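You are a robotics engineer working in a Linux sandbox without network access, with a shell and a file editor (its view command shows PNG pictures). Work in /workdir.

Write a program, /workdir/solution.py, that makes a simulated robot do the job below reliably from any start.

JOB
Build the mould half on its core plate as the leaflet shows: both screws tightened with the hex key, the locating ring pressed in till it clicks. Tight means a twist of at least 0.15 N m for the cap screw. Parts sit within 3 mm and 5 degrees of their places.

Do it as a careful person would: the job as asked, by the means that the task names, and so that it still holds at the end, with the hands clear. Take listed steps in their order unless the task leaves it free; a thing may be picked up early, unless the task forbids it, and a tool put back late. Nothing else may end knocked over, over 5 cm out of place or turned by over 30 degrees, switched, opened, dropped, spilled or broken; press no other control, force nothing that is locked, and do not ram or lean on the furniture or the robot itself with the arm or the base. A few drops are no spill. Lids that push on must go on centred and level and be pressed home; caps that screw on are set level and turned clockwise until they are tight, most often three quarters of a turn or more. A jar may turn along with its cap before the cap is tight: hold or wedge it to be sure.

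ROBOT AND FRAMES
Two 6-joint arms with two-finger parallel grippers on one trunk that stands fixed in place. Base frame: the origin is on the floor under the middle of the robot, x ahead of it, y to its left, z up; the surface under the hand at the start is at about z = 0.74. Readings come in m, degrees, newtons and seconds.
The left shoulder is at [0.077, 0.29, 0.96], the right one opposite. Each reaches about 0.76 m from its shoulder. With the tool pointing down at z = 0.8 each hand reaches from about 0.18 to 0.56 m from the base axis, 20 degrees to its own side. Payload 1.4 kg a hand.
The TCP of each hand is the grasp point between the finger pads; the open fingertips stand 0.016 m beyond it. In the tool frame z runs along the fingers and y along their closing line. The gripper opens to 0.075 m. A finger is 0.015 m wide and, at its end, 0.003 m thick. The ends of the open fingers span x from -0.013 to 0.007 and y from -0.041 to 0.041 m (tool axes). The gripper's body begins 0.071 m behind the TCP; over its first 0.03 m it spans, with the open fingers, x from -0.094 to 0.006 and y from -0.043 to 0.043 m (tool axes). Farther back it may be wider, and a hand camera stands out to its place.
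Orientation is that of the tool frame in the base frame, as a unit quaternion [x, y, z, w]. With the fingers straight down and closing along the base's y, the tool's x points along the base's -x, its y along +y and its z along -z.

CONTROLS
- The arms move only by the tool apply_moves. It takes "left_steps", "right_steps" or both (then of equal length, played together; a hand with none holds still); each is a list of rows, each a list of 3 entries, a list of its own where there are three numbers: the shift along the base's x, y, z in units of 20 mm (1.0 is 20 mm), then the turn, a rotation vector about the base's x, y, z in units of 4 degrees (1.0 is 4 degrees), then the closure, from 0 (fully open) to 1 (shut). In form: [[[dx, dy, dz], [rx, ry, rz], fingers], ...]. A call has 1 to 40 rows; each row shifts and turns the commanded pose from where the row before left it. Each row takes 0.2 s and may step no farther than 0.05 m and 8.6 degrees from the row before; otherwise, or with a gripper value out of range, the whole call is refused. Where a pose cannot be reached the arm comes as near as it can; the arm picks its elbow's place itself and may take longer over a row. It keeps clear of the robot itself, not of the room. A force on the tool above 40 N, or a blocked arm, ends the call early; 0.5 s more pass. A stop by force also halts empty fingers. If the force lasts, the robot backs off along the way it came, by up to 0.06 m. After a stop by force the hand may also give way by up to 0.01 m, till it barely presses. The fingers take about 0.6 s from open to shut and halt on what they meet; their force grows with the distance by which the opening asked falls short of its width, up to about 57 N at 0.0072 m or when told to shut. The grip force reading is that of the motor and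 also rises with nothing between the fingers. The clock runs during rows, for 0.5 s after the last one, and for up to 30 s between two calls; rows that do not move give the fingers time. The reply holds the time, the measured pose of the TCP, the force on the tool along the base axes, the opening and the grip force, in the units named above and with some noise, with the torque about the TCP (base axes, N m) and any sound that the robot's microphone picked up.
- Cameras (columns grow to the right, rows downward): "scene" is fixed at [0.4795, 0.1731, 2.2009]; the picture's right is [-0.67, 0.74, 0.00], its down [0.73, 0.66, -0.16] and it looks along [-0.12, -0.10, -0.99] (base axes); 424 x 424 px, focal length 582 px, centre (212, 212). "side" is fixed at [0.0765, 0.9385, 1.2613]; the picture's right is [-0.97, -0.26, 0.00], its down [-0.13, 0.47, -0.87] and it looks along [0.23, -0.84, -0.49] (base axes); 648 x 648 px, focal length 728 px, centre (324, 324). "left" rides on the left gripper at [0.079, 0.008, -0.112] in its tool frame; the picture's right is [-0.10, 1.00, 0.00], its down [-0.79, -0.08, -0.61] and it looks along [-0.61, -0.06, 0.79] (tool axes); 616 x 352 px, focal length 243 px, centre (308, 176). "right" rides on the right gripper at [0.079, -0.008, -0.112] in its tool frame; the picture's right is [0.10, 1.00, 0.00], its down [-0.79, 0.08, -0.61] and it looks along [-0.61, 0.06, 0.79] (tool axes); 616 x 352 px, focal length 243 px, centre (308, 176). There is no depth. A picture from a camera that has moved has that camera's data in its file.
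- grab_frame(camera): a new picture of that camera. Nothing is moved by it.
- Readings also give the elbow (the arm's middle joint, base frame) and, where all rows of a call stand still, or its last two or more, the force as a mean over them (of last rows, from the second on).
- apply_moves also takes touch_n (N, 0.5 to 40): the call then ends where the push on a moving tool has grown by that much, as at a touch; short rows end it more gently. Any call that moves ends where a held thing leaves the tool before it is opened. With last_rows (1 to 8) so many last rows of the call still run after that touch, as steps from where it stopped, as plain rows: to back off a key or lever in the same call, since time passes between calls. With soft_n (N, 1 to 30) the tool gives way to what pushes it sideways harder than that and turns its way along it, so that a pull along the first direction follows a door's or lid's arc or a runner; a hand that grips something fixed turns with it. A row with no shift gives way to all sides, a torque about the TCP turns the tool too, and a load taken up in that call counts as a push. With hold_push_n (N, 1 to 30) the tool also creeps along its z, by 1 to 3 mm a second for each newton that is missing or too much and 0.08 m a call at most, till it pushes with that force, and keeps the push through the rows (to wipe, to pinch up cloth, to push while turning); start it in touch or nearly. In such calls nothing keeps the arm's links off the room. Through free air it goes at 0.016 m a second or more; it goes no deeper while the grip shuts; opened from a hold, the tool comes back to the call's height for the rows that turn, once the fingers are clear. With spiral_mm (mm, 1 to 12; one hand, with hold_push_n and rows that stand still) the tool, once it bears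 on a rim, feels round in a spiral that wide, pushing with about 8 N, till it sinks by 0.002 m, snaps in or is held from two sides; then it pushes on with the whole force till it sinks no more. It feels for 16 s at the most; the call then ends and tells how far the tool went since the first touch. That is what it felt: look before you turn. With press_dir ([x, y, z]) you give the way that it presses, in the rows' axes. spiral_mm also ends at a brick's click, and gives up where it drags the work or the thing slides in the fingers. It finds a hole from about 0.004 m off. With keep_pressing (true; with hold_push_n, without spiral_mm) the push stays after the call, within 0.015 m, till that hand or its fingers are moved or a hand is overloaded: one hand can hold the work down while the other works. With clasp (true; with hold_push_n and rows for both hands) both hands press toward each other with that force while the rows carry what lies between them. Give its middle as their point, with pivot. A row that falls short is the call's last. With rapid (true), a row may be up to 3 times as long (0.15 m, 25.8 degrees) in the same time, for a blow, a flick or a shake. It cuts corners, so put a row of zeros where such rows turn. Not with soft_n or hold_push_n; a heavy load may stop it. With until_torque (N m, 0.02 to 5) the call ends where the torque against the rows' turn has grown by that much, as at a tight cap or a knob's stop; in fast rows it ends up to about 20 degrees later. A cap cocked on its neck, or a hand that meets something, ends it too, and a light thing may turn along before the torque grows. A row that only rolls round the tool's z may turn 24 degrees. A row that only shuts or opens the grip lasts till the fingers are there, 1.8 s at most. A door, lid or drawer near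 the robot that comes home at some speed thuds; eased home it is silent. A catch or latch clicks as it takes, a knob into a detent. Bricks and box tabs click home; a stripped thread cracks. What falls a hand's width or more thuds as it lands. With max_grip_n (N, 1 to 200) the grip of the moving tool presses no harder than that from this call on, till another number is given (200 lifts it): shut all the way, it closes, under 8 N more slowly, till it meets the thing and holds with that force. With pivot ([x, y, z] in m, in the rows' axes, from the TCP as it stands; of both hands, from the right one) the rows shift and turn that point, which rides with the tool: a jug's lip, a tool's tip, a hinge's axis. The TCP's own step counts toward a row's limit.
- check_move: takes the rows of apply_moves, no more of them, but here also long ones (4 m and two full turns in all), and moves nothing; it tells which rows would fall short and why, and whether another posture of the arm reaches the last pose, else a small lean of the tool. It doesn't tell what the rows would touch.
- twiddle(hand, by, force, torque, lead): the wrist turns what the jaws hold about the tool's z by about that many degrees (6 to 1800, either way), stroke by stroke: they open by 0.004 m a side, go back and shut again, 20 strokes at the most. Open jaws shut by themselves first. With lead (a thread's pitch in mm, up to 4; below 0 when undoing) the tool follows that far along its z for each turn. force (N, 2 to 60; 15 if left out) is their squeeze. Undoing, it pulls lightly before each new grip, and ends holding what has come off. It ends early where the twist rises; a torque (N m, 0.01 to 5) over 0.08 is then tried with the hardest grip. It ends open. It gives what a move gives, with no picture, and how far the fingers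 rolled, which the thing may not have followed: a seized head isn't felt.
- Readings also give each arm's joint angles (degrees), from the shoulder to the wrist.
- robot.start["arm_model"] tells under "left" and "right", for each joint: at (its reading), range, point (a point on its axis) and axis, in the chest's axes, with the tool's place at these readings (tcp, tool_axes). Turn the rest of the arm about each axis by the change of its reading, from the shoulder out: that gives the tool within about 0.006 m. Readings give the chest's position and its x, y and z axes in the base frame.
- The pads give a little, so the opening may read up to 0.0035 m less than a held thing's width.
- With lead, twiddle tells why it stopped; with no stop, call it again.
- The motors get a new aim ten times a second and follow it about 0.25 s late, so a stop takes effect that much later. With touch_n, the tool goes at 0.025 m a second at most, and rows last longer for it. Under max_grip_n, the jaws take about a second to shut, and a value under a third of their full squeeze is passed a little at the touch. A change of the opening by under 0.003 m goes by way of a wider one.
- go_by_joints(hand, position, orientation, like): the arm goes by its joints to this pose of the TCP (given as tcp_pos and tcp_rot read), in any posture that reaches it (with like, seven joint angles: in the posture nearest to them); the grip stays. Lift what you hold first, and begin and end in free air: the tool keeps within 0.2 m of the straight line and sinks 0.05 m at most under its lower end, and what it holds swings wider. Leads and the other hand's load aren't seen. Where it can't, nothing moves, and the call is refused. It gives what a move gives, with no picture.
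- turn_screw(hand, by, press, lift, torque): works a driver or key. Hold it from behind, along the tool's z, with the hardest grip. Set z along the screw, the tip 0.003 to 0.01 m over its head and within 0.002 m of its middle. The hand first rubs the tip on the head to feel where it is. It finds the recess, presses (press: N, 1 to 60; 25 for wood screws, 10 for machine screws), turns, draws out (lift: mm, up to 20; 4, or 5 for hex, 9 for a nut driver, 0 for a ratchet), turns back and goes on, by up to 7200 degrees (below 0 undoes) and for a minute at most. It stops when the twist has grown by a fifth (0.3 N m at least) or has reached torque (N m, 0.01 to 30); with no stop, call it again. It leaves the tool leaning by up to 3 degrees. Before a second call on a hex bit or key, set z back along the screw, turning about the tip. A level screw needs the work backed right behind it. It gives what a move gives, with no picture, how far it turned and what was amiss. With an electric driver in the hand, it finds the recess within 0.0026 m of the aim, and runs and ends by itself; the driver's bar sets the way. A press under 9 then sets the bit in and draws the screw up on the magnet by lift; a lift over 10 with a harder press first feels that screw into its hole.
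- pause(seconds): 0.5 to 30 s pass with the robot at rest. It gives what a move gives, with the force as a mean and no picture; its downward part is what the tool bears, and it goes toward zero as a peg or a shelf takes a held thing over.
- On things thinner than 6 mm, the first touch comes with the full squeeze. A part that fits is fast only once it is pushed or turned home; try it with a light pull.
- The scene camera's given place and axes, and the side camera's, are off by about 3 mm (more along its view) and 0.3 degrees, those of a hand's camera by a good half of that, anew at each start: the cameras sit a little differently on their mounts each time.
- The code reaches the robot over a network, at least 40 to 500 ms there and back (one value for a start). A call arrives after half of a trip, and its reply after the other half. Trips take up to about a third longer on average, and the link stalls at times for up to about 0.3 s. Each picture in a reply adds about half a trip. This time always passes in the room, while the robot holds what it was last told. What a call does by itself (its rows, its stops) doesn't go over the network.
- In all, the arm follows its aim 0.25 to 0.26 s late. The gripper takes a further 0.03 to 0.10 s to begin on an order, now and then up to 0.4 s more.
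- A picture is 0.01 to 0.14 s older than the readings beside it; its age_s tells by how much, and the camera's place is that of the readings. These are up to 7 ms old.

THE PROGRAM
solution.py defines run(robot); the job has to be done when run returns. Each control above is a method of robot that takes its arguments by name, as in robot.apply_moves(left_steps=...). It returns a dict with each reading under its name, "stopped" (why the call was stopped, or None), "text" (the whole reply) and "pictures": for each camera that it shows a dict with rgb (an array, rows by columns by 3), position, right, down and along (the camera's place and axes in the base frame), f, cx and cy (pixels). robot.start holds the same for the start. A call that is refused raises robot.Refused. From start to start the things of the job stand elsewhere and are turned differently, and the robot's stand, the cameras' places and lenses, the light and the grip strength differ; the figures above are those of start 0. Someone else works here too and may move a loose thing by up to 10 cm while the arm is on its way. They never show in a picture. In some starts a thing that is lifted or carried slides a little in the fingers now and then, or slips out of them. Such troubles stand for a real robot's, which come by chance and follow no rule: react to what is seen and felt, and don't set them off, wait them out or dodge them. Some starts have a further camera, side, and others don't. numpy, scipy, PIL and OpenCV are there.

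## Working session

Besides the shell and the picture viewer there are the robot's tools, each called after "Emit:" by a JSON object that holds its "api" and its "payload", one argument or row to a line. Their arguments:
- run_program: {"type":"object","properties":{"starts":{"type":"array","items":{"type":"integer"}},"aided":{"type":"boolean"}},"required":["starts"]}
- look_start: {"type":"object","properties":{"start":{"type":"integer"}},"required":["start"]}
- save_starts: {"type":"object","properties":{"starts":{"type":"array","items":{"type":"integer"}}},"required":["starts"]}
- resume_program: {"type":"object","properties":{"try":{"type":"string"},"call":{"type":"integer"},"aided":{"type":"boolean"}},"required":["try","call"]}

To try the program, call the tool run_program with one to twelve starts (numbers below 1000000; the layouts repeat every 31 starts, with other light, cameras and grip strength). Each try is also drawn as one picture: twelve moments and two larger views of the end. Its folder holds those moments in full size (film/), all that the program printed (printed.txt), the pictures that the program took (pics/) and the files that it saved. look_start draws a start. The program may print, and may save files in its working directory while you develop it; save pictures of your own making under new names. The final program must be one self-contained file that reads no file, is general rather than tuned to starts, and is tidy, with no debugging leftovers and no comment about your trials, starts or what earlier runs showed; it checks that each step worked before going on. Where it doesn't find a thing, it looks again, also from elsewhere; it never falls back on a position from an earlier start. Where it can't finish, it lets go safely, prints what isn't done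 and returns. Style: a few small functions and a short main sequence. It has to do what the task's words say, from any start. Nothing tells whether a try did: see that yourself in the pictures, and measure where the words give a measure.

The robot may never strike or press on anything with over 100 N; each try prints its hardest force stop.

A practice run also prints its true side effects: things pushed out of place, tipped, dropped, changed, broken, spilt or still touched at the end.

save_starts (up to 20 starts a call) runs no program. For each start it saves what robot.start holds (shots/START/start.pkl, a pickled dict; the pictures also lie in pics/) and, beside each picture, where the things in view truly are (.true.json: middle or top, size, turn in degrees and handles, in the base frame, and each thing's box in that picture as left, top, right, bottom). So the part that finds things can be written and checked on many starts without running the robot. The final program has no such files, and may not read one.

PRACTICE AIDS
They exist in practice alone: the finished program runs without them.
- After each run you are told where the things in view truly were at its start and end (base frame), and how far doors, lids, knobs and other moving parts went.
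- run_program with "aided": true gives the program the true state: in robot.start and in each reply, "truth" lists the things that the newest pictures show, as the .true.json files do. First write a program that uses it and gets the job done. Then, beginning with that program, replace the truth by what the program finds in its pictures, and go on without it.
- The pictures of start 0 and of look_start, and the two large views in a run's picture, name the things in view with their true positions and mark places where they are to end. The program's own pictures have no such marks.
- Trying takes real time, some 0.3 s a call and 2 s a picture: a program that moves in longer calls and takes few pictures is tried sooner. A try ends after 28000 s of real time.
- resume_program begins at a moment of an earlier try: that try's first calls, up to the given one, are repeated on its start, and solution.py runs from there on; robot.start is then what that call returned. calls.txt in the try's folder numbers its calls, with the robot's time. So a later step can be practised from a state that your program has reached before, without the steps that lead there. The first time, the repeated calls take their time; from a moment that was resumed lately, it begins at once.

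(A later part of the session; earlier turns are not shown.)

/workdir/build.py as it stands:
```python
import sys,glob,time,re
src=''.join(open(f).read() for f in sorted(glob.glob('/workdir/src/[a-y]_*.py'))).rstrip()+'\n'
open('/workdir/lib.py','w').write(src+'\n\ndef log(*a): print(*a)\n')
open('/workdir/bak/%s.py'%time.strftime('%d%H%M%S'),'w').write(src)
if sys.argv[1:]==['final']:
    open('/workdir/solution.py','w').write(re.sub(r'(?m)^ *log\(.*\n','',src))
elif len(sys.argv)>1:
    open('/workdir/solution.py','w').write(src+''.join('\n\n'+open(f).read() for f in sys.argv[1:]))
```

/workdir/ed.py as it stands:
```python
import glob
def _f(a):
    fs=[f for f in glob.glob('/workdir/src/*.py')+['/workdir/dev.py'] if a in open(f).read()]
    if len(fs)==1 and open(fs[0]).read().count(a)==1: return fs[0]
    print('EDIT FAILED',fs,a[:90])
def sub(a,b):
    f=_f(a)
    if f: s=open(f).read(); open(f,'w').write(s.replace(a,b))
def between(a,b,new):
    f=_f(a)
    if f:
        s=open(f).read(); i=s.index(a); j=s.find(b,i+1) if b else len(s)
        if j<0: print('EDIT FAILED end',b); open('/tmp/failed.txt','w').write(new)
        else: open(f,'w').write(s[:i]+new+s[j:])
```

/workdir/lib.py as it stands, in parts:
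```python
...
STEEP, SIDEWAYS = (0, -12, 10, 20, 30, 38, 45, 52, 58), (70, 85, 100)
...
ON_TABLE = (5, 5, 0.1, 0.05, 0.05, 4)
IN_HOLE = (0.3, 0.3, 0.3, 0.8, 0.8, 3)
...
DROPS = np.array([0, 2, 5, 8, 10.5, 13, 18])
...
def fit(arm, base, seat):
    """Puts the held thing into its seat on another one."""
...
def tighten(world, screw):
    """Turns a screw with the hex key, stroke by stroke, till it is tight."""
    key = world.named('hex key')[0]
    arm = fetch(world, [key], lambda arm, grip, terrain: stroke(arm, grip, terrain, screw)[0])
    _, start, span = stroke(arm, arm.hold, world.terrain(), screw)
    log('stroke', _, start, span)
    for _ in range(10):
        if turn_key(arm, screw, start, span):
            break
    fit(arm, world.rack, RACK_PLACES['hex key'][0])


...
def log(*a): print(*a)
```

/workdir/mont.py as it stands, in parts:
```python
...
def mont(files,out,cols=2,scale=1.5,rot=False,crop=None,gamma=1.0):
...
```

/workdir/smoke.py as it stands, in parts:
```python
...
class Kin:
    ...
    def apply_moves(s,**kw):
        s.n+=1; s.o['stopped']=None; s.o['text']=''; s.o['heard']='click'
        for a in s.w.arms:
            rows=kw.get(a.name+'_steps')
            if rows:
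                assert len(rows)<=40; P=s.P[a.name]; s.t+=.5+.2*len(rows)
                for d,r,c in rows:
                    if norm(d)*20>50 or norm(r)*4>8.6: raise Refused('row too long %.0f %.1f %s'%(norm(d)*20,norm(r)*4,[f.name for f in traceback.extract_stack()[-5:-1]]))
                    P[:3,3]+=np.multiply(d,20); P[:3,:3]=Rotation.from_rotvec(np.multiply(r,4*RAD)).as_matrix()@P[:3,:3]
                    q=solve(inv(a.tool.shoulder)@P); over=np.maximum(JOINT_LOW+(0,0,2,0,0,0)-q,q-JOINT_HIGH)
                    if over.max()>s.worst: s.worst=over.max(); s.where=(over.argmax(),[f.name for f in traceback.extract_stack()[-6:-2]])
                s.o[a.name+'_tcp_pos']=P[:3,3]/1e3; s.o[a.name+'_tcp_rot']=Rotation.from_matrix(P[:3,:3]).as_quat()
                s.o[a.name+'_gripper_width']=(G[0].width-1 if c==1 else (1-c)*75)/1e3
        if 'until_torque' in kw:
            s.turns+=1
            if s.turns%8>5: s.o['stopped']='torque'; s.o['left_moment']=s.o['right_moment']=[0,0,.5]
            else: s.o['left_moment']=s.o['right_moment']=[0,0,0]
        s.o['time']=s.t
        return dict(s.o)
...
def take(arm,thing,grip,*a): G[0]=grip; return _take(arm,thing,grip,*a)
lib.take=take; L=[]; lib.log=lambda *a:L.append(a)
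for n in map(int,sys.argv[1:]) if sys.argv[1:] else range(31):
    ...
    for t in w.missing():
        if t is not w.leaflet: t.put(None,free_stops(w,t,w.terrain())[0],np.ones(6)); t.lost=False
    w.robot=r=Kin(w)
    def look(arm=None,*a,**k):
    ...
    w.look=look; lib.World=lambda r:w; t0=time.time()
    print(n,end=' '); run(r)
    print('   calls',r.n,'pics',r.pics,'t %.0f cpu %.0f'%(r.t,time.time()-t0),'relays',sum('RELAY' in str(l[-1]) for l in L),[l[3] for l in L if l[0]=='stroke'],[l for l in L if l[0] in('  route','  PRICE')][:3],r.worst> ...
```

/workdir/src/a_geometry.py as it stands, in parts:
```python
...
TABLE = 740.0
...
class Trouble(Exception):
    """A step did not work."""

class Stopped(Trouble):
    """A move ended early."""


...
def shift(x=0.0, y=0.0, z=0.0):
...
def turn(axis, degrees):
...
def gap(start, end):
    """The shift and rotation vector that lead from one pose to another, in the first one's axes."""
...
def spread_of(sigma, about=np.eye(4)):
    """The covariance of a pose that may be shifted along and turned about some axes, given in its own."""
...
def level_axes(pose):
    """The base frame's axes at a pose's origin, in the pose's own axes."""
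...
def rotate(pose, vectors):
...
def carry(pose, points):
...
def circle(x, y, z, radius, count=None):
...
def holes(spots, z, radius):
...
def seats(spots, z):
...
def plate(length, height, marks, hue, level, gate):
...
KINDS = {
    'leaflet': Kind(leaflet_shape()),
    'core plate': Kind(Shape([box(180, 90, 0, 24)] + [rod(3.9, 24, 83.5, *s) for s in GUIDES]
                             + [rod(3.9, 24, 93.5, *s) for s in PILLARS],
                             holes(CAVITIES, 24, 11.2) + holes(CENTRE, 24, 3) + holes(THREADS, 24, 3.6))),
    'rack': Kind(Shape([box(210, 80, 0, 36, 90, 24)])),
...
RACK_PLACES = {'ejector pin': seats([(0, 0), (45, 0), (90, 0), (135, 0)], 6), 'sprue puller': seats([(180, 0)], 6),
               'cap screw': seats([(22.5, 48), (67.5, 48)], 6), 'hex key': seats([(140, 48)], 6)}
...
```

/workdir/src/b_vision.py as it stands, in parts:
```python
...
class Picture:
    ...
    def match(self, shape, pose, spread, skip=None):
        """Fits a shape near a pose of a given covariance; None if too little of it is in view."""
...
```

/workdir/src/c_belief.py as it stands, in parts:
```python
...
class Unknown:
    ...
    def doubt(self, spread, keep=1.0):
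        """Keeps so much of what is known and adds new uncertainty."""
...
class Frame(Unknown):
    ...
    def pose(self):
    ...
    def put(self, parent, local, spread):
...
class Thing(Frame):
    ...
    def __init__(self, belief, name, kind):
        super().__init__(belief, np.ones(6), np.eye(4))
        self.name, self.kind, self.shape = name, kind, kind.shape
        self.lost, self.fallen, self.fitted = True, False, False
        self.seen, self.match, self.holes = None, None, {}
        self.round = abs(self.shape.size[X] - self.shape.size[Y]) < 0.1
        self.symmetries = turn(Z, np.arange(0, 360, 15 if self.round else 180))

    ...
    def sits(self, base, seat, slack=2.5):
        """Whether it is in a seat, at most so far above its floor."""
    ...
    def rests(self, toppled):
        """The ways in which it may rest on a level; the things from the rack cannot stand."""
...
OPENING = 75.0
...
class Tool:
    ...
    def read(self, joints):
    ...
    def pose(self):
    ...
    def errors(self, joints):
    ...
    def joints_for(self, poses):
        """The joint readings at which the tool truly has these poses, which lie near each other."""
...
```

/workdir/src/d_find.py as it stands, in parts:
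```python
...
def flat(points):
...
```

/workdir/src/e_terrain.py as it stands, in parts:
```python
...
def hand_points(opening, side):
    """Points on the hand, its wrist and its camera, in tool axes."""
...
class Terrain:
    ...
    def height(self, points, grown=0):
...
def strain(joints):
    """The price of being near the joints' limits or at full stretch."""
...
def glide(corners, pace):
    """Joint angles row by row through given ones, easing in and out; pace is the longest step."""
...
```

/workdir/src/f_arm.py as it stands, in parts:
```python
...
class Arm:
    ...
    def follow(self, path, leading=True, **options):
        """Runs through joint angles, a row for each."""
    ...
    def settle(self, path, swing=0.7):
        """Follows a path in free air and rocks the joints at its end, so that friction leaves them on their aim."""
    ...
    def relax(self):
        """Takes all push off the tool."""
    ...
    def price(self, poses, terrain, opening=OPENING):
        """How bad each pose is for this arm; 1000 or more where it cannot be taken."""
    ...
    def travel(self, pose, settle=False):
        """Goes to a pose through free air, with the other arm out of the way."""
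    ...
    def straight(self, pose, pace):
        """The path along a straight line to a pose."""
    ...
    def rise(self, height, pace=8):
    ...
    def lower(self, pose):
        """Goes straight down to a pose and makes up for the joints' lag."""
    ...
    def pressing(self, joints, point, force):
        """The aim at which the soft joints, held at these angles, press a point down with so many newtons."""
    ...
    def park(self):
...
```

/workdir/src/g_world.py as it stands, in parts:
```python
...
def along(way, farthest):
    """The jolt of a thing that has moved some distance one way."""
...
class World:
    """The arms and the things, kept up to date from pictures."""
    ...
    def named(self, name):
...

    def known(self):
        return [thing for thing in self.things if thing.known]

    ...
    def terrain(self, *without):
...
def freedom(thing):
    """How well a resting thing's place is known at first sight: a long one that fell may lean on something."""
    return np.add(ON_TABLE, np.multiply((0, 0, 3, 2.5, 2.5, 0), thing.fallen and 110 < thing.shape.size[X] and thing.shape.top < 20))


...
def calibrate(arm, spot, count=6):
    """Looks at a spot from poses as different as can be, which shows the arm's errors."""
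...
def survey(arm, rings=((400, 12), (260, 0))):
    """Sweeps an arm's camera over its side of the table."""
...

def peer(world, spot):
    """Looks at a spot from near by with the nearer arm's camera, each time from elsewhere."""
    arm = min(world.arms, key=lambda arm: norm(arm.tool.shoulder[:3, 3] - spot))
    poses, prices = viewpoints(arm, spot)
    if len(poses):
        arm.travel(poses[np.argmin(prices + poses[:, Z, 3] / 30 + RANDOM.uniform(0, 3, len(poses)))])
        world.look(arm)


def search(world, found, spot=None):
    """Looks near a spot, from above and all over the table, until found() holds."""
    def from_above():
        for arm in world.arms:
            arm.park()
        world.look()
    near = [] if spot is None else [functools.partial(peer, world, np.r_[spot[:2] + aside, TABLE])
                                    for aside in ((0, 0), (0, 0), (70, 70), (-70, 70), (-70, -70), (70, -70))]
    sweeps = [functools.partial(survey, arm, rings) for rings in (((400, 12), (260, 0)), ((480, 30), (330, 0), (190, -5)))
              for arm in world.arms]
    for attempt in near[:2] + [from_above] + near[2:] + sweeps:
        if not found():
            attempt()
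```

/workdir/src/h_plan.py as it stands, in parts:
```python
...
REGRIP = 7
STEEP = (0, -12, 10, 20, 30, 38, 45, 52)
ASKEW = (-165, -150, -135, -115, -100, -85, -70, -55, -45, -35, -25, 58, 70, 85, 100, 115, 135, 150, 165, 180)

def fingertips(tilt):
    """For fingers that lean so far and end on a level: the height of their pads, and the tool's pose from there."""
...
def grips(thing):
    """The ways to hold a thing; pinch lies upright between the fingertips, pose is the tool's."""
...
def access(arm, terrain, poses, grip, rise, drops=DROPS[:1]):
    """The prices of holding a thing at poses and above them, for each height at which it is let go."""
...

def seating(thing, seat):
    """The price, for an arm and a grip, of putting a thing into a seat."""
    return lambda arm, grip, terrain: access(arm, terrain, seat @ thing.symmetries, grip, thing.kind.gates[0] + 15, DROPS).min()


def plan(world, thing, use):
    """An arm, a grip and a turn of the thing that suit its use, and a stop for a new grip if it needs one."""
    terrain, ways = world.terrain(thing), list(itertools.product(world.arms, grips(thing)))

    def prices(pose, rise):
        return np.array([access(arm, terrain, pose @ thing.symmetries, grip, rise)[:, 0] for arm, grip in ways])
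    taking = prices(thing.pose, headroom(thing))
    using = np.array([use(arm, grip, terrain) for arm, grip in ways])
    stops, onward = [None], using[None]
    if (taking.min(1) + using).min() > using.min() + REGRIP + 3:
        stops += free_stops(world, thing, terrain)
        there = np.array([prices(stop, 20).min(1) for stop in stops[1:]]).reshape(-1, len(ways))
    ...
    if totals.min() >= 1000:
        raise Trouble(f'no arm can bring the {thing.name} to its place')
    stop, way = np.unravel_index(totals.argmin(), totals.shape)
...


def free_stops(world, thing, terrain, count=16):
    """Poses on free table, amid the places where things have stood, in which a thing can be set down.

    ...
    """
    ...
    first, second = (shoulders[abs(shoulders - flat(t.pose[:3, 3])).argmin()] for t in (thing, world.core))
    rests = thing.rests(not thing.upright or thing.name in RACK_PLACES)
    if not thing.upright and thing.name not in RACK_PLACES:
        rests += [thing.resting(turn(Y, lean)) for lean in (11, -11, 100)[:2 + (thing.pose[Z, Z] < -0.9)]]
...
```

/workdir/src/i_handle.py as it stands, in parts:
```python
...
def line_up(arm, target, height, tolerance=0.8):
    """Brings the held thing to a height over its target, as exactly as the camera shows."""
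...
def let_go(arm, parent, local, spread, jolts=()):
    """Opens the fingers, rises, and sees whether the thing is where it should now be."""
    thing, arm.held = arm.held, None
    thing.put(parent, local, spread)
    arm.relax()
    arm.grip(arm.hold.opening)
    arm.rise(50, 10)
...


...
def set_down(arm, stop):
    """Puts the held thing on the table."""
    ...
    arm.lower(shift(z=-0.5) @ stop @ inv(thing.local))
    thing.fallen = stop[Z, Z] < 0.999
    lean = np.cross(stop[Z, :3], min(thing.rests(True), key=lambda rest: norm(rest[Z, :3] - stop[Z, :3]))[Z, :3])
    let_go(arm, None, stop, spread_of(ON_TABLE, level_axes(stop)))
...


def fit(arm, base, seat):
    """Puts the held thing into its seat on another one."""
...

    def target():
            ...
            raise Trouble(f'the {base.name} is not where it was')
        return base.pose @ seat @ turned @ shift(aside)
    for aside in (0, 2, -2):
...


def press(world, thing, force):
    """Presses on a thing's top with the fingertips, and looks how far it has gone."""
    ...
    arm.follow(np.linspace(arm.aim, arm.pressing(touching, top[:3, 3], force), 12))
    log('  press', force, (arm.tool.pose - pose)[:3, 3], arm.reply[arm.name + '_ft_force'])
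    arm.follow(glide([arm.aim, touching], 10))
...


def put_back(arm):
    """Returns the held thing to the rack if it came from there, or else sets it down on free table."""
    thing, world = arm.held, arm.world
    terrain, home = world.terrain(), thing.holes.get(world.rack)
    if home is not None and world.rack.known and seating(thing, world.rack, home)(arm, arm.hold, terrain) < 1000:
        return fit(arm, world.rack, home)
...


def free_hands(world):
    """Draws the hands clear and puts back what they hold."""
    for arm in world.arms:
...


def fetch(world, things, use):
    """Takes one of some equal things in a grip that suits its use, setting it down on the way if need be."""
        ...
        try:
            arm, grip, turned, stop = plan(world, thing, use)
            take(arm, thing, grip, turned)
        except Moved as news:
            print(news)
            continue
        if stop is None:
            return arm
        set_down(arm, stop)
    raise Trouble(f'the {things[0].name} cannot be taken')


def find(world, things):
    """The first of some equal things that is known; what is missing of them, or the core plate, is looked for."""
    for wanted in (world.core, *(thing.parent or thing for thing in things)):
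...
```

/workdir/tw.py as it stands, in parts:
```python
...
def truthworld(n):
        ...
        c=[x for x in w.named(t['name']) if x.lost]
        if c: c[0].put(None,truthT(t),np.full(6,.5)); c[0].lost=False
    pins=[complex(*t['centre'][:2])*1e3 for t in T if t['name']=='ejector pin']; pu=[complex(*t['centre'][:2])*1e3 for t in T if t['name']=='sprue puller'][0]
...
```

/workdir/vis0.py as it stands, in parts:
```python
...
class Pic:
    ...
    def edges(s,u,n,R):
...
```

```bash
cd /workdir; python - <<'EOF'
from ed import *
between("    thing.fallen = stop[Z, Z] < 0.999\n","def fit(arm",'''    thing.lost = thing.fallen = stop[Z, Z] < 0.999
    let_go(arm, None, stop, spread_of(ON_TABLE, level_axes(stop)))


''')
sub("    thing.put(parent, local, spread)\n    arm.relax()","    thing.put(parent, local, spread)\n    thing.seen = None\n    arm.relax()")
sub("@ turned @ shift(aside)","@ turned @ shift(*aside * arm.hold.pinch[:3, X])")
sub('''class Stopped(Trouble):''','''class Moved(Trouble):
    """A thing is not where it was last seen."""


class Stopped(Trouble):''')
between("def seating(thing, seat):","def plan(",'''def seating(thing, base, seat):
    """The price, for an arm and a grip, of putting a thing into a seat on another one."""
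    return lambda arm, grip, terrain: access(arm, terrain, base.pose @ seat @ thing.symmetries, grip,
                                             thing.kind.gates[0] + 15, DROPS).min()


''')
sub("stops += free_stops(world, thing, terrain)","stops += free_stops(world, thing, terrain, not thing.upright)")
sub("def free_stops(world, thing, terrain, count=16):","def free_stops(world, thing, terrain, toppled, count=16):")
sub('''    rests = thing.rests(not thing.upright or thing.name in RACK_PLACES)
    if not thing.upright and thing.name not in RACK_PLACES:''','''    rests = thing.rests(toppled)
    if toppled and thing.kind.falls and thing.name not in RACK_PLACES:''')
sub("def peer(world, spot):","def peer(world, spot, doubted=None, jolts=()):")
sub('''RANDOM.uniform(0, 3, len(poses)))])
        world.look(arm)''','''RANDOM.uniform(0, 3, len(poses)))])
        world.look(arm, doubted, jolts)''')
sub("def put_back(arm):","def put_back(arm, to_rack):")
sub("    terrain, home = world.terrain(), thing.holes.get(world.rack)\n    if home is not None and world.rack.known and","    terrain, home = world.terrain(), thing.holes.get(world.rack)\n    if to_rack and home is not None and world.rack.known and")
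sub("def free_hands(world):\n    \"\"\"Draws","def free_hands(world, to_rack=True):\n    \"\"\"Draws")
sub("            put_back(arm)","            put_back(arm, to_rack)")
EOF
cat > src/j_screw.py <<'EOF'


# ---------------------------------------------------------------- turning the screws

SOCKET = 5.5
TIGHT = 0.3
PROBES = np.array([(0, 0, 0), (0, 0, 0), (-1.8, 0, 0), (1.8, 0, 0), (0, 1.8, 0), (0, -1.8, 0), (-3.4, 0, 0), (3.4, 0, 0),
                   (-2, 2, 0), (2, -2, 0), (2, 2, 0), (-2, -2, 0)])


def socket_of(screw):
    """Where the key's tip stands when it is in a screw."""
    return shift(*(screw.pose @ shift(z=screw.shape.top - SOCKET))[:3, 3])


def best_stroke(screw, arm, grip, terrain):
    """The price of the best stroke with the key, the yaw at which it starts, and how far it turns."""
    yaws = np.arange(360, 0, -5)
    prices = np.tile(access(arm, terrain, socket_of(screw) @ turn(Z, yaws), grip, 14)[:, 0], 2)
    options = []
    for span in (195, 135, 75):
        worst = np.lib.stride_tricks.sliding_window_view(prices, span // 5 + 1)[:len(yaws)].max(1)
        options.append((worst.min() + 1500 / span, yaws[worst.argmin()], span))
    return min(options)


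def sweep(arm, foot, angles, force, **options):
    """Turns the key clockwise about its tip, pressing it down; gives the tip's offset from where it should be."""
    path = [arm.tool.joints_for(foot @ turn(Z, -angle) @ inv(arm.held.local)) for angle in angles]
    try:
        arm.follow([arm.pressing(joints, foot[:3, 3], force) for joints in path], **options)
    finally:
        log('  turned %.0f' % angles[-1], gap(foot, arm.held.pose), arm.reply[arm.name + '_ft_force'], arm.reply[arm.name + '_moment'], arm.reply['stopped'] or '')
        pass
    return gap(foot, arm.held.pose)[:3]


def key_angle(arm, foot):
    return (30 - gap(foot, arm.held.pose)[5]) % 360 - 30


def withstands(arm, foot):
    """Twists the key on in small steps; True if the screw holds against a twist well over what counts as tight."""
    for angle in key_angle(arm, foot) + np.arange(1.5, 14, 1.5):
        sweep(arm, foot, [angle] * 3, 4)
        if abs(arm.reply[arm.name + '_moment'][Z]) > TIGHT:
            return True
    return False


def stroke(arm, foot, span):
    """Sets the key into a screw and turns it; gives where its tip sat (None if it missed) and whether it is tight."""
    arm.follow(arm.straight(foot @ shift(z=0.5) @ inv(arm.held.local), 2.5))
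    touch, tip = gap(foot, arm.held.pose)[Z], None
    log('  down', gap(foot, arm.held.pose))
    try:
        tip = sweep(arm, foot @ shift(z=min(touch, 3) - 1), np.arange(0, 61, 5), 3, until_torque=TIGHT)
        if tip[Z] > max(2.2, touch - 2.5) or norm(tip[:2]) > 4.5:
            return None, False
        if abs(arm.reply[arm.name + '_moment'][Z]) < TIGHT / 2:
            sweep(arm, foot @ shift(z=tip[Z] - 1), np.arange(65, span + 1, 5), 2.5, until_torque=TIGHT)
        if abs(arm.reply[arm.name + '_moment'][Z]) < TIGHT / 2:
            return tip, False
    except Stopped:
        pass
    return tip, withstands(arm, foot)


def turn_back(arm, foot):
    """Draws the key out of the screw and turns it back above it."""
    angle, hover = key_angle(arm, foot) - 5, foot @ shift(z=SOCKET + 9)
    sweep(arm, foot, [angle + 3, angle], 0)
    for _ in range(3):
        if gap(foot, arm.held.pose)[Z] < SOCKET + 3:
            arm.rise(SOCKET + 10, 5)
    arm.settle(glide([arm.aim] + [arm.tool.joints_for(hover @ turn(Z, -back) @ inv(arm.held.local))
                                  for back in np.linspace(angle, 0, 12)], 30))


def tighten(world, screw):
    """Turns a screw with the hex key, stroke by stroke, till it is tight."""
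    arm = fetch(world, world.named('hex key'), lambda *way: best_stroke(screw, *way)[0])
    _, start, span = best_stroke(screw, arm, arm.hold, world.terrain())
    log('stroke', _, start, span)
    felt, misses = np.zeros(3), 0

    def foot():
        return socket_of(screw) @ turn(Z, start) @ shift(*felt + probe)
    for count in range(20 + 4500 // span):
        probe = rotate(arm.hold.pinch, PROBES[misses])
        if misses or count % 4 == 0:
            screw.doubt(spread_of((0.1, 0.1, 0.8, 0.1, 0.1, 0)))
            line_up(arm, foot, SOCKET + 8, 0.7)
        tip, tight = stroke(arm, foot(), span)
        log('STROKE', count, misses, 'felt', felt, 'tip', tip, 'screw', screw.local[:3, 3], tight)
        turn_back(arm, foot())
        if tight:
            return check_screw(arm, screw)
        if tip is None:
            misses += 1
        else:
            felt, misses = np.clip(felt + probe + tip * (0.4, 0.4, 0.8), (-4, -4, -8), (4, 4, 8)), 0
        if misses == len(PROBES):
            raise Trouble('the hex key does not find its way into the screw')
    raise Trouble('the cap screw does not get tight')


def check_screw(arm, screw):
    """Sees that a screw's head has come down on the clamp plate."""
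    screw.put(screw.parent, shift(*screw.local[:2, 3], 16.8), IN_HOLE)
    arm.world.look(arm, screw, [along((0, 0, 1), 9)])
    log('  screw ends', screw.seen, screw.local[:3, 3], screw.match and np.array(screw.match[2:]))
EOF
cat > src/k_main.py <<'EOF'


# ---------------------------------------------------------------- the job

STACK = ('core insert', 'support plate', 'return spring', 'pin retainer', 'sprue puller', 'ejector pin',
         'ejector plate', 'spacer block', 'clamp plate', 'cap screw')


def get_bearings(world):
    """Finds the things and learns the arms' errors."""
    world.look()
    park_arms(world)
    world.look()
    for arm in world.arms:
        large = [t for t in world.known() if t.shape.size[X] > 100 and t is not world.leaflet]
        if large:
            mark = min(large, key=lambda t: norm((t.pose - arm.tool.shoulder)[:2, 3]) - 250 * (t is world.core))
            calibrate(arm, carry(mark.pose, mark.shape.solids[0]).mean(0))
        survey(arm)
    search(world, lambda: all(thing.known for thing in world.things[1:]))
    world.spots = np.array([flat(t.pose[:3, 3]) for t in world.known() if t is not world.leaflet])


def install(world, name, seat):
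    """Puts one part into its seat on the core plate and sees that it sits there."""
    spare, core = [thing for thing in world.named(name) if not thing.fitted], world.core
    slack = 6 if name in ('cap screw', 'locating ring') else 2.2
    for _ in range(4):
        find(world, spare)
        there = [thing for thing in spare if thing.sits(core, seat, 99)]
        for thing in there:
            if thing.sits(core, seat, 12) and not thing.sits(core, seat, slack):
                press(world, thing, 5)
            thing.fitted = thing.sits(core, seat, slack)
            if thing.fitted:
                return
        fit(fetch(world, there or spare, seating(spare[0], core, seat)), core, seat)
    raise Trouble(f'the {name} does not sit in its place')


def press_ring(world):
    """Presses the locating ring in, harder and harder, till it has clicked."""
    ring = world.named('locating ring')[0]
    for force in (10, 16, 22):
        press(world, ring, force)
        if ('snap' in world.sounds or 'click' in world.sounds) and ring.sits(world.core, ring.kind.seats[0], 2):
            return
    raise Trouble('the locating ring does not click')


def persist(world, step, *arguments):
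    """Tries a step several times; True once it has worked."""
    for attempt in range(6):
        try:
            if attempt:
                free_hands(world, to_rack=attempt < 4)
            step(world, *arguments)
            return True
        except (Trouble, world.robot.Refused) as trouble:
            log('TROUBLE')
            print(trouble)
    return False


def run(robot):
    world = World(robot)
    steps = [('finding the parts', get_bearings)]
    steps += [(f'fitting the {name}', install, name, seat) for name in STACK for seat in KINDS[name].seats]
    steps += [('tightening a cap screw', tighten, screw) for screw in world.named('cap screw')]
    steps += [('putting the hex key back', free_hands),
              ('fitting the locating ring', install, 'locating ring', KINDS['locating ring'].seats[0]),
              ('pressing the locating ring in', press_ring)]
    while steps and persist(world, *steps[0][1:]):
        steps.pop(0)
    persist(world, free_hands)
    persist(world, park_arms)
    print('Not done: ' + ', '.join(step[0] for step in steps) if steps else 'The mould half is built.')
EOF
python - <<'EOF'
from ed import *
sub('''def search(world, found, spot=None):''','''def park_arms(world):
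    for arm in world.arms:
        arm.park()


def search(world, found, spot=None):''')
sub('''        for arm in world.arms:
            arm.park()
        world.look()
    near''','''        park_arms(world)
        world.look()
    near''')
import re
s=open('tw.py').read(); s=s.replace('np.full(6,.5)','np.eye(6)*.25'); s=s[:s.index("ORDER=")]; open('tw.py','w').write(s)
s=open('smoke.py').read()
s=s.replace("free_stops(w,t,w.terrain())[0],np.ones(6))","free_stops(w,t,w.terrain(),False)[0],np.eye(6))")
s=s.replace("""            if s.turns%8>5: s.o['stopped']='torque'; s.o['left_moment']=s.o['right_moment']=[0,0,.5]""","""            if s.turns%6==5: s.o['stopped']='torque'; s.o['left_moment']=s.o['right_moment']=[0,0,.5]""")
open('smoke.py','w').write(s)
EOF
python build.py; (python smoke.py $(seq 0 15) > /tmp/s1 2>&1 & python smoke.py $(seq 16 30) > /tmp/s2 2>&1; wait); cat /tmp/s1 /tmp/s2 | cut -c1-150 | uniq | grep -v "is built" | head -60
```

```text
   calls 361 pics 158 t 914 cpu 7 relays 0 [75, 135] [] False
   calls 361 pics 158 t 894 cpu 5 relays 0 [135, 135] [] False
   calls 371 pics 164 t 923 cpu 6 relays 1 [195, 195] [] False
   calls 374 pics 164 t 901 cpu 5 relays 1 [75, 135] [] False
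   calls 377 pics 164 t 955 cpu 6 relays 0 [195, 75] [] False
   calls 362 pics 158 t 911 cpu 5 relays 0 [135, 135] [] False
6 no arm can bring the ejector plate to its place
no arm can bring the ejector plate to its place
Not done: fitting the ejector plate, fitting the spacer block, fitting the spacer block, fitting the clamp plate, fitting the cap screw, fitting the c
   calls 198 pics 98 t 487 cpu 7 relays 1 [] [] False
   calls 362 pics 158 t 897 cpu 5 relays 0 [135, 135] [] False
   calls 387 pics 170 t 960 cpu 5 relays 1 [195, 75] [('  route', 7, 1015.5), ('  route', 7, 2025.5)] False
   calls 361 pics 158 t 891 cpu 5 relays 0 [135, 135] [] False
   calls 385 pics 170 t 943 cpu 7 relays 2 [75, 75] [] False
   calls 377 pics 164 t 935 cpu 6 relays 0 [135, 75] [] False
12 no arm can bring the hex key to its place
no arm can bring the hex key to its place
Not done: tightening a cap screw, putting the hex key back, fitting the locating ring, pressing the locating ring in
   calls 303 pics 141 t 755 cpu 5 relays 0 [75] [] False
   calls 364 pics 158 t 897 cpu 5 relays 0 [135, 135] [] False
   calls 358 pics 158 t 868 cpu 6 relays 0 [135, 135] [] False
   calls 375 pics 164 t 922 cpu 6 relays 1 [135, 135] [] False
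   calls 339 pics 149 t 861 cpu 7 relays 0 [195, 195] [] False
   calls 366 pics 158 t 916 cpu 5 relays 0 [75, 135] [] False
18 no arm can bring the hex key to its place
no arm can bring the hex key to its place
Not done: tightening a cap screw, putting the hex key back, fitting the locating ring, pressing the locating ring in
   calls 301 pics 141 t 760 cpu 5 relays 0 [75] [] False
   calls 376 pics 164 t 947 cpu 5 relays 0 [195, 135] [] (1, (3, ['tighten', 'line_up', 'travel', 'settle']))
20 no arm can bring the core insert to its place
no arm can bring the core insert to its place
Not done: fitting the core insert, fitting the core insert, fitting the core insert, fitting the support plate, fitting the return spring, fitting the
   calls 27 pics 20 t 91 cpu 2 relays 0 [] [] False
   calls 374 pics 164 t 924 cpu 5 relays 1 [75, 135] [] False
   calls 378 pics 164 t 944 cpu 5 relays 1 [195, 195] [] False
23 no arm can bring the hex key to its place
no arm can bring the hex key to its place
Not done: tightening a cap screw, putting the hex key back, fitting the locating ring, pressing the locating ring in
   calls 303 pics 141 t 785 cpu 5 relays 0 [75] [] False
   calls 383 pics 170 t 942 cpu 5 relays 2 [75, 135] [] False
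   calls 354 pics 154 t 914 cpu 5 relays 0 [195, 195] [] False
26 no arm can bring the ejector plate to its place
no arm can bring the ejector plate to its place
Not done: fitting the ejector plate, fitting the spacer block, fitting the spacer block, fitting the clamp plate, fitting the cap screw, fitting the c
   calls 180 pics 92 t 442 cpu 7 relays 0 [] [] False
   calls 375 pics 164 t 943 cpu 5 relays 0 [195, 135] [] False
   calls 364 pics 158 t 916 cpu 6 relays 0 [75, 135] [] False
   calls 395 pics 176 t 967 cpu 7 relays 3 [75, 75] [] False
   calls 364 pics 158 t 920 cpu 6 relays 0 [135, 135] [] False
```

```bash
cd /workdir; python - <<'EOF'
from tw import *
lib.log=lambda *a:None
ims=[]
for n in (6,26,12,18,23,20):
    w=truthworld(n); T=w.terrain(); h=T.maps[0][250:1750,250:1150].astype('f4')-740
    im=cv2.applyColorMap((np.sqrt(np.clip(h,0,300)/300)*255).astype('u1'),cv2.COLORMAP_TURBO)
    for s in (1,-1):
        for r in (450,600): cv2.circle(im,(110,750+300*s),r,(255,255,255),1)
    im=np.ascontiguousarray(im.transpose(1,0,2)[::-1,::-1])
    for t in w.known():
        if not t.parent: cv2.putText(im,t.name[:2]+t.name.split()[-1][:2],(int(750-t.pose[1,3])-30,int(850-t.pose[0,3])),0,1.1,(255,255,255),2)
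    cv2.putText(im,str(n),(10,60),0,2,(255,255,255),3); ims.append(im)
    print(n,'core',w.core.pose[:2,3],[np.round([abs(flat((w.core.pose@s)[:3,3])-60-300j*k) for k in (1,-1)]) for s in KINDS['cap screw'].seats],w.leaflet.known)
mont(ims,'v/a.png',3,.35)
EOF
```

```text
6 core [545.98 167.98] [array([578., 718.]), array([430., 637.])] True
26 core [509.95  18.18] [array([593., 615.]), array([472., 490.])] True
12 core [509.06  72.  ] [array([533., 532.]), array([483., 639.])] True
18 core [538.07  78.95] [array([571., 577.]), array([489., 650.])] True
23 core [566.11  59.01] [array([617., 608.]), array([508., 641.])] True
20 core [543.97 -33.92] [array([620., 507.]), array([564., 603.])] True
```

View /workdir/v/a.png

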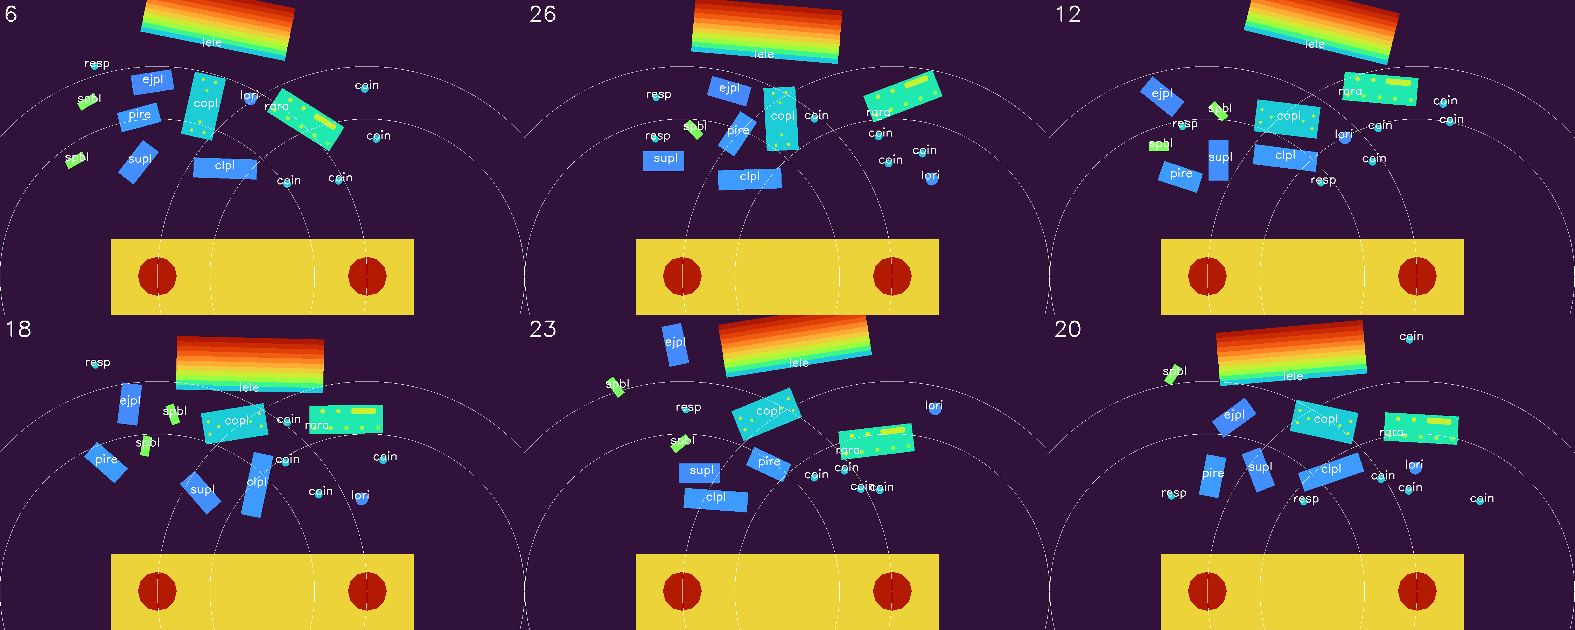

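```bash
cd /workdir; python - <<'EOF'
from tw import *
lib.log=lambda *a:None
np.set_printoptions(precision=0)
lib.STEEP=(0,20,30,38,45,48,52,58,65)
for n in (12,18,23,10,29):
    w=truthworld(n); key=w.named('hex key')[0]
    for name in STACK:
        for t,s in zip(w.named(name),KINDS[name].seats): t.put(w.core,s,np.eye(6)); t.lost=False
    T=w.terrain(key); arm=w.arms[1]; sc=w.named('cap screw')[1]; G=grips(key)
    print(n,'take',np.array([access(arm,T,key.pose@key.symmetries,g,45).min() for g in G])); print('   use ',np.array([best_stroke(sc,arm,g,T)[0] for g in G]))
w=truthworld(20); t=max(w.named('core insert'),key=lambda t:t.pose[0,3]); arm=w.arms[1]; T=w.terrain(t); print(t.pose[:3,3])
for g in grips(t):
    P=t.pose@t.symmetries@g.pose; print(arm.strain(P).min().round(),arm.strain(shift(z=20)@P).min().round(),arm.price(P,T,g.opening).min().round(), carry(P[0],hand_points(36,-1))[hand_points(36,-1)[:,2]<-60,2].min()-740)
EOF
```

```text
12 take [4000. 3004. 3004. 3004. 3005. 3005. 3006. 4003. 4004. 4002. 1009.    3.    3.    4.    4.    4.    5.    6.]
   use  [4008. 2024. 2022. 2018. 2017. 2017. 1045.   27.   24. 4010. 2026. 2024. 2020. 2019. 2019. 2018.   29.   26.]
18 take [2013. 2017. 4001. 4002. 4003. 4003. 4005. 4009. 6004. 2003.    3.    3.    3.    4.    4.    4.    5.    6.]
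   use  [4008. 2023. 2022. 2018. 2017. 2016. 2016.   34.   25. 4010. 2026. 2024. 2020. 2019. 2018. 2018.   36.   27.]
23 take [   1.    1.    1.    2.    3.    3.    4.    7. 1013.   13.    2.    3.    3.    4.    5.    5.    7.   10.]
   use  [4008. 2024. 2022. 2018. 2016. 2016. 1044.   26.   24. 4010. 2026. 2024. 2020. 2019. 2018. 1048.   29.   26.]
10 take [   3.    3.    3.    3.    4.    5.    6.    9. 1012. 2002.    3.    3.    3.    4.    4.    5.    6.    7.]
   use  [4008. 2025. 2022. 2022.   25.   23.   23.   23.   24. 4010. 2027. 2024. 2024.   27.   25.   25.   25.   26.]
29 take [4000. 3003. 2015. 2008. 2007. 1010.   32.   31. 2013. 2006.    5.    3.    3.    4.    4.    4.    5.    6.]
   use  [4008. 2027.   29.   22.   22.   22.   22.   23.   20. 4010. 2029.   32.   24.   24.   24.   24.   25.   23.]
[ 779. -278.  740.]
1001.0 1002.0 1001.0 92.78878548646492
1000.0 1000.0 1000.0 88.44847714798925
1000.0 1000.0 1000.0 77.03704881192732
1000.0 1000.0 1000.0 57.9819777779968
1000.0 1000.0 1000.0 40.569783369592756
1000.0 1000.0 1000.0 32.96400687673929
1000.0 1000.0 1000.0 22.739431518845777
9.0 8.0 12.0 4.817779501044015
1.0 1.0 1000.0 -16.09479845937483
```

```bash
cd /workdir; python - <<'EOF'
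from ed import *
sub("STEEP = (0, -12, 10, 20, 30, 38, 45, 52)","STEEP = (0, -12, 10, 20, 30, 38, 45, 52, 57, 64)")
sub("-25, 58, 70, 85,","-25, 72, 85,")
sub('''class Stopped(Trouble):''','''class OutOfReach(Trouble):
    """No grip suits."""


class Stopped(Trouble):''')
sub("raise Trouble(f'no arm can bring","raise OutOfReach(f'no arm can bring")
sub('''def put_back(arm, to_rack):''','''def draw_near(world, plate):
    """Hooks the fingers behind a plate that no grip reaches and draws it toward the nearer arm."""
    arm, terrain = world.nearer_arm(plate.pose[:3, 3]), world.terrain(plate)
    far_side = max(plate.pose @ turn(Z, np.array([90, -90])) @ shift(45, 0, 1.5),
                   key=lambda pose: norm((pose - arm.tool.shoulder)[:2, 3]))
    pulls = far_side @ shift(-np.arange(0, 95, 10))
    free = (terrain.height(carry(pulls @ inv(far_side) @ plate.pose, plate.shape.edges[:, :3])) == TABLE).all(1)
    ways = [pulls[:max(5, free.cumprod().sum())] @ np.matmul(*fingertips(tilt)) for tilt in STEEP]
    way = min(ways, key=lambda poses: arm.price(poses, terrain, 40).max() + 8 * poses[0, Z, Z])
    if arm.price(way, terrain, 40).max() >= 1000:
        raise OutOfReach(f'no arm reaches the {plate.name}')
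    log('draw near', len(way))
    arm.closure = 1 - 40 / OPENING
    arm.travel(shift(z=35) @ way[0], settle=True)
    arm.lower(way[0])
    arm.follow(arm.straight(way[-1], 4))
    arm.follow(arm.straight(shift(z=45) @ way[-2], 8))
    plate.lost = True
    world.look(arm)


def put_back(arm, to_rack):''')
between("        try:\n            arm, grip, turned, stop = plan","    raise Trouble(f'the {things[0].name} cannot be taken')",'''        try:
            arm, grip, turned, stop = plan(world, thing, use)
            take(arm, thing, grip, turned)
            if stop is None:
                return arm
            set_down(arm, stop)
        except Moved as news:
            print(news)
        except OutOfReach:
            if not thing.flat:
                raise
            draw_near(world, thing)
''')
sub("        self.symmetries = turn(Z","        self.flat = self.shape.size[X] > 5 * self.shape.top + 1 and name != 'rack'\n        self.symmetries = turn(Z")
sub("self.shape.size[X] > 5 * self.shape.top + 1 and name != 'rack'","self.shape.size[X] > 8 * self.shape.top")
sub("thing.fallen and 110 < thing.shape.size[X] and thing.shape.top < 20","thing.fallen and thing.flat")
sub("a long one that fell","a plate that fell")
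sub("    def known(self):\n        return [","    def nearer_arm(self, spot):\n        return min(self.arms, key=lambda arm: norm(arm.tool.shoulder[:3, 3] - spot))\n\n    def known(self):\n        return [")
sub("    arm = min(world.arms, key=lambda arm: norm(arm.tool.shoulder[:3, 3] - spot))\n","    arm = world.nearer_arm(spot)\n")
s=open('smoke.py').read()
s=s.replace("lib.take=take;","""_dn=lib.draw_near
def dn(w,p):
    _dn(w,p); a=w.nearer_arm(p.pose[:3,3]); d=10*[l for l in L if l[0]=='draw near'][-1][1]-22
    p.local=min(p.local@shift(y=np.array([d,-d])),key=lambda q:norm((q-a.tool.shoulder)[:2,3])); p.lost=False
lib.draw_near=dn
lib.take=take;""")
s=s.replace("print(n,end=' '); run(r)\n    print('   calls'","""import io,contextlib; b=io.StringIO()
    with contextlib.redirect_stdout(b): run(r)
    print(n,[x[:50] for x in dict.fromkeys(b.getvalue().split('\\n')) if x and 'is built' not in x],'calls'""")
open('smoke.py','w').write(s)
open('sm.sh','w').write('''python build.py; (python smoke.py $(seq 0 15) > /tmp/s1 2>&1 & python smoke.py $(seq 16 30) > /tmp/s2 2>&1; wait); cat /tmp/s1 /tmp/s2 | grep -v "^[0-9]* \\[\\] calls.*\\] \\[\\] False" | cut -c1-200 | head -30; cat /tmp/s1 /tmp/s2 | wc -l\n''')
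EOF
sh sm.sh
```

```text
8 [] calls 387 pics 170 t 966 cpu 7 relays 1 [195, 75] [('  route', 7, 1015.5), ('  route', 7, 2025.5)] False
19 [] calls 376 pics 164 t 948 cpu 7 relays 0 [195, 135] [] (1, (3, ['tighten', 'line_up', 'travel', 'settle']))
20 ['no arm can bring the core insert to its place', 'Not done: fitting the core insert, fitting the cor'] calls 27 pics 20 t 91 cpu 2 relays 0 [] [] False
31
```

```bash
cd /workdir; wc -l src/*.py *.py | tail -60; cat build.py dev.py x_main.py
```

```text
   241 src/a_geometry.py
   156 src/b_vision.py
   227 src/c_belief.py
    97 src/d_find.py
    85 src/e_terrain.py
   167 src/f_arm.py
   237 src/g_world.py
    91 src/h_plan.py
   268 src/i_handle.py
   112 src/j_screw.py
    77 src/k_main.py
    46 ba.py
     8 build.py
    45 cal0.py
    14 cr.py
    16 d2.py
    34 dev.py
    45 dims.py
    14 ed.py
    30 exlib.py
    31 exlib2.py
    20 hs.py
    38 kin0.py
    11 ld.py
  1761 lib.py
    15 mont.py
    45 rp.py
    15 sh.py
    47 smoke.py
  1594 solution.py
    12 stats.py
    13 t1.py
     6 t10.py
    27 t11.py
    10 t12.py
    15 t13.py
    15 t14.py
    15 t15.py
    25 t16.py
     8 t2.py
    22 t3.py
    35 t4.py
    21 t5.py
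    16 t6.py
    25 t7.py
    15 t8.py
    15 t9.py
    25 tops.py
    11 tw.py
   114 vis0.py
    18 x_a.py
    20 x_main.py
    10 x_survey.py
    17 x_touch.py
  6097 total
import sys,glob,time,re
src=''.join(open(f).read() for f in sorted(glob.glob('/workdir/src/[a-y]_*.py'))).rstrip()+'\n'
open('/workdir/lib.py','w').write(src+'\n\ndef log(*a): print(*a)\n')
open('/workdir/bak/%s.py'%time.strftime('%d%H%M%S'),'w').write(src)
if sys.argv[1:]==['final']:
    open('/workdir/solution.py','w').write(re.sub(r'(?m)^ *log\(.*\n','',src))
elif len(sys.argv)>1:
    open('/workdir/solution.py','w').write(src+''.join('\n\n'+open(f).read() for f in sys.argv[1:]))
import pickle, sys, time, traceback, os
np.set_printoptions(precision=2, suppress=True, linewidth=200)
cv2.setNumThreads(1)
class Rec:
    """dev: records all calls"""
    def __init__(s, robot):
        s.r = robot; s.start = robot.start; s.Refused = robot.Refused; s.f = open('rec.pkl', 'wb'); s.n = 0; s.truth = robot.start.get('truth')
        pickle.dump(('start', {}, robot.start), s.f)
    def __getattr__(s, name):
        def call(**kw):
            out = getattr(s.r, name)(**kw); s.n += 1
            pickle.dump((name, kw, out), s.f); s.f.flush()
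            if out.get('truth'): s.truth = out['truth']
            if os.path.exists('/workdir/STOP') or os.path.exists('STOP'): raise KeyboardInterrupt
            return out
        return call
def devrun(main):
    look = World.look
    def noted(w, arm=None, *a, **k):
        p = look(w, arm, *a, **k); cam = arm.camera if arm else w.overhead
        with open('views.pkl', 'ab') as f:
            pickle.dump((REC[0].n, arm and arm.name, arm and (arm.opening, inv(cam.pose) @ arm.tool.pose), cam.pose, [(t.name, inv(cam.pose) @ t.pose, bool(arm and t is arm.held), t.seen, t.match and t.match[2:], getattr(t.parent, 'name', None)) for t in w.known()]), f)
        return p
    World.look = noted
    def run(robot):
        keep = sys.stdout; sys.stdout = open('out.txt', 'w', buffering=1); t = time.time(); r = REC[0] = Rec(robot)
        try: main(r)
        except BaseException: traceback.print_exc(file=sys.stdout)
        print('END calls', r.n, 'real %.0f cpu %.0f' % (time.time() - t, time.process_time()))
        sys.stdout = keep
    return run
REC = [None]
def log(*a):
    print('[%d]' % (REC[0].n if REC[0] else 0), *a)
def save_state(w, step):
    U = w.belief.unknowns; ref = lambda p: None if p is None else ('tool', [a.tool for a in w.arms].index(p)) if isinstance(p, Tool) else ('u', U.index(p))
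    d = dict(step=step, cov=w.belief.cov, spots=w.spots, arms=[{k: getattr(a, k) for k in ('aim', 'closure', 'bias')} | dict(held=ref(a.held), hold=a.hold and tuple(a.hold)) for a in w.arms],
             U=[{k: (ref(v) if k == 'parent' else v) for k, v in vars(u).items() if k in ('value', 'local', 'parent', 'lost', 'fallen', 'fitted')} for u in U])
    pickle.dump(d, open('state_%02d_%d.pkl' % (step, REC[0].n), 'wb'))
def load_state(w, d):
    U = w.belief.unknowns; de = lambda r: r and (w.arms[r[1]].tool if r[0] == 'tool' else U[r[1]])
    w.belief.cov, w.spots = d['cov'], d['spots']
    for u, s in zip(U, d['U']): vars(u).update({k: (de(v) if k == 'parent' else v) for k, v in s.items()})
    for a, s in zip(w.arms, d['arms']): vars(a).update(s); a.held = de(a.held); a.hold = a.hold and Grip(*a.hold)
STATE = None
_persist = persist; STEP = [0]
def persist(w, *a):
    STEP[0] += 1
    if STATE and STEP[0] <= STATE['step']:
        if STEP[0] == 1: load_state(w, STATE)
        return True
    log('=== STEP', STEP[0], a[0].__name__, a[1] if len(a) > 1 and isinstance(a[1], str) else '', 't=%.0f' % max(x.reply['time'] for x in w.arms))
    ok = _persist(w, *a); save_state(w, STEP[0]); return ok
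run = devrun(run)
```

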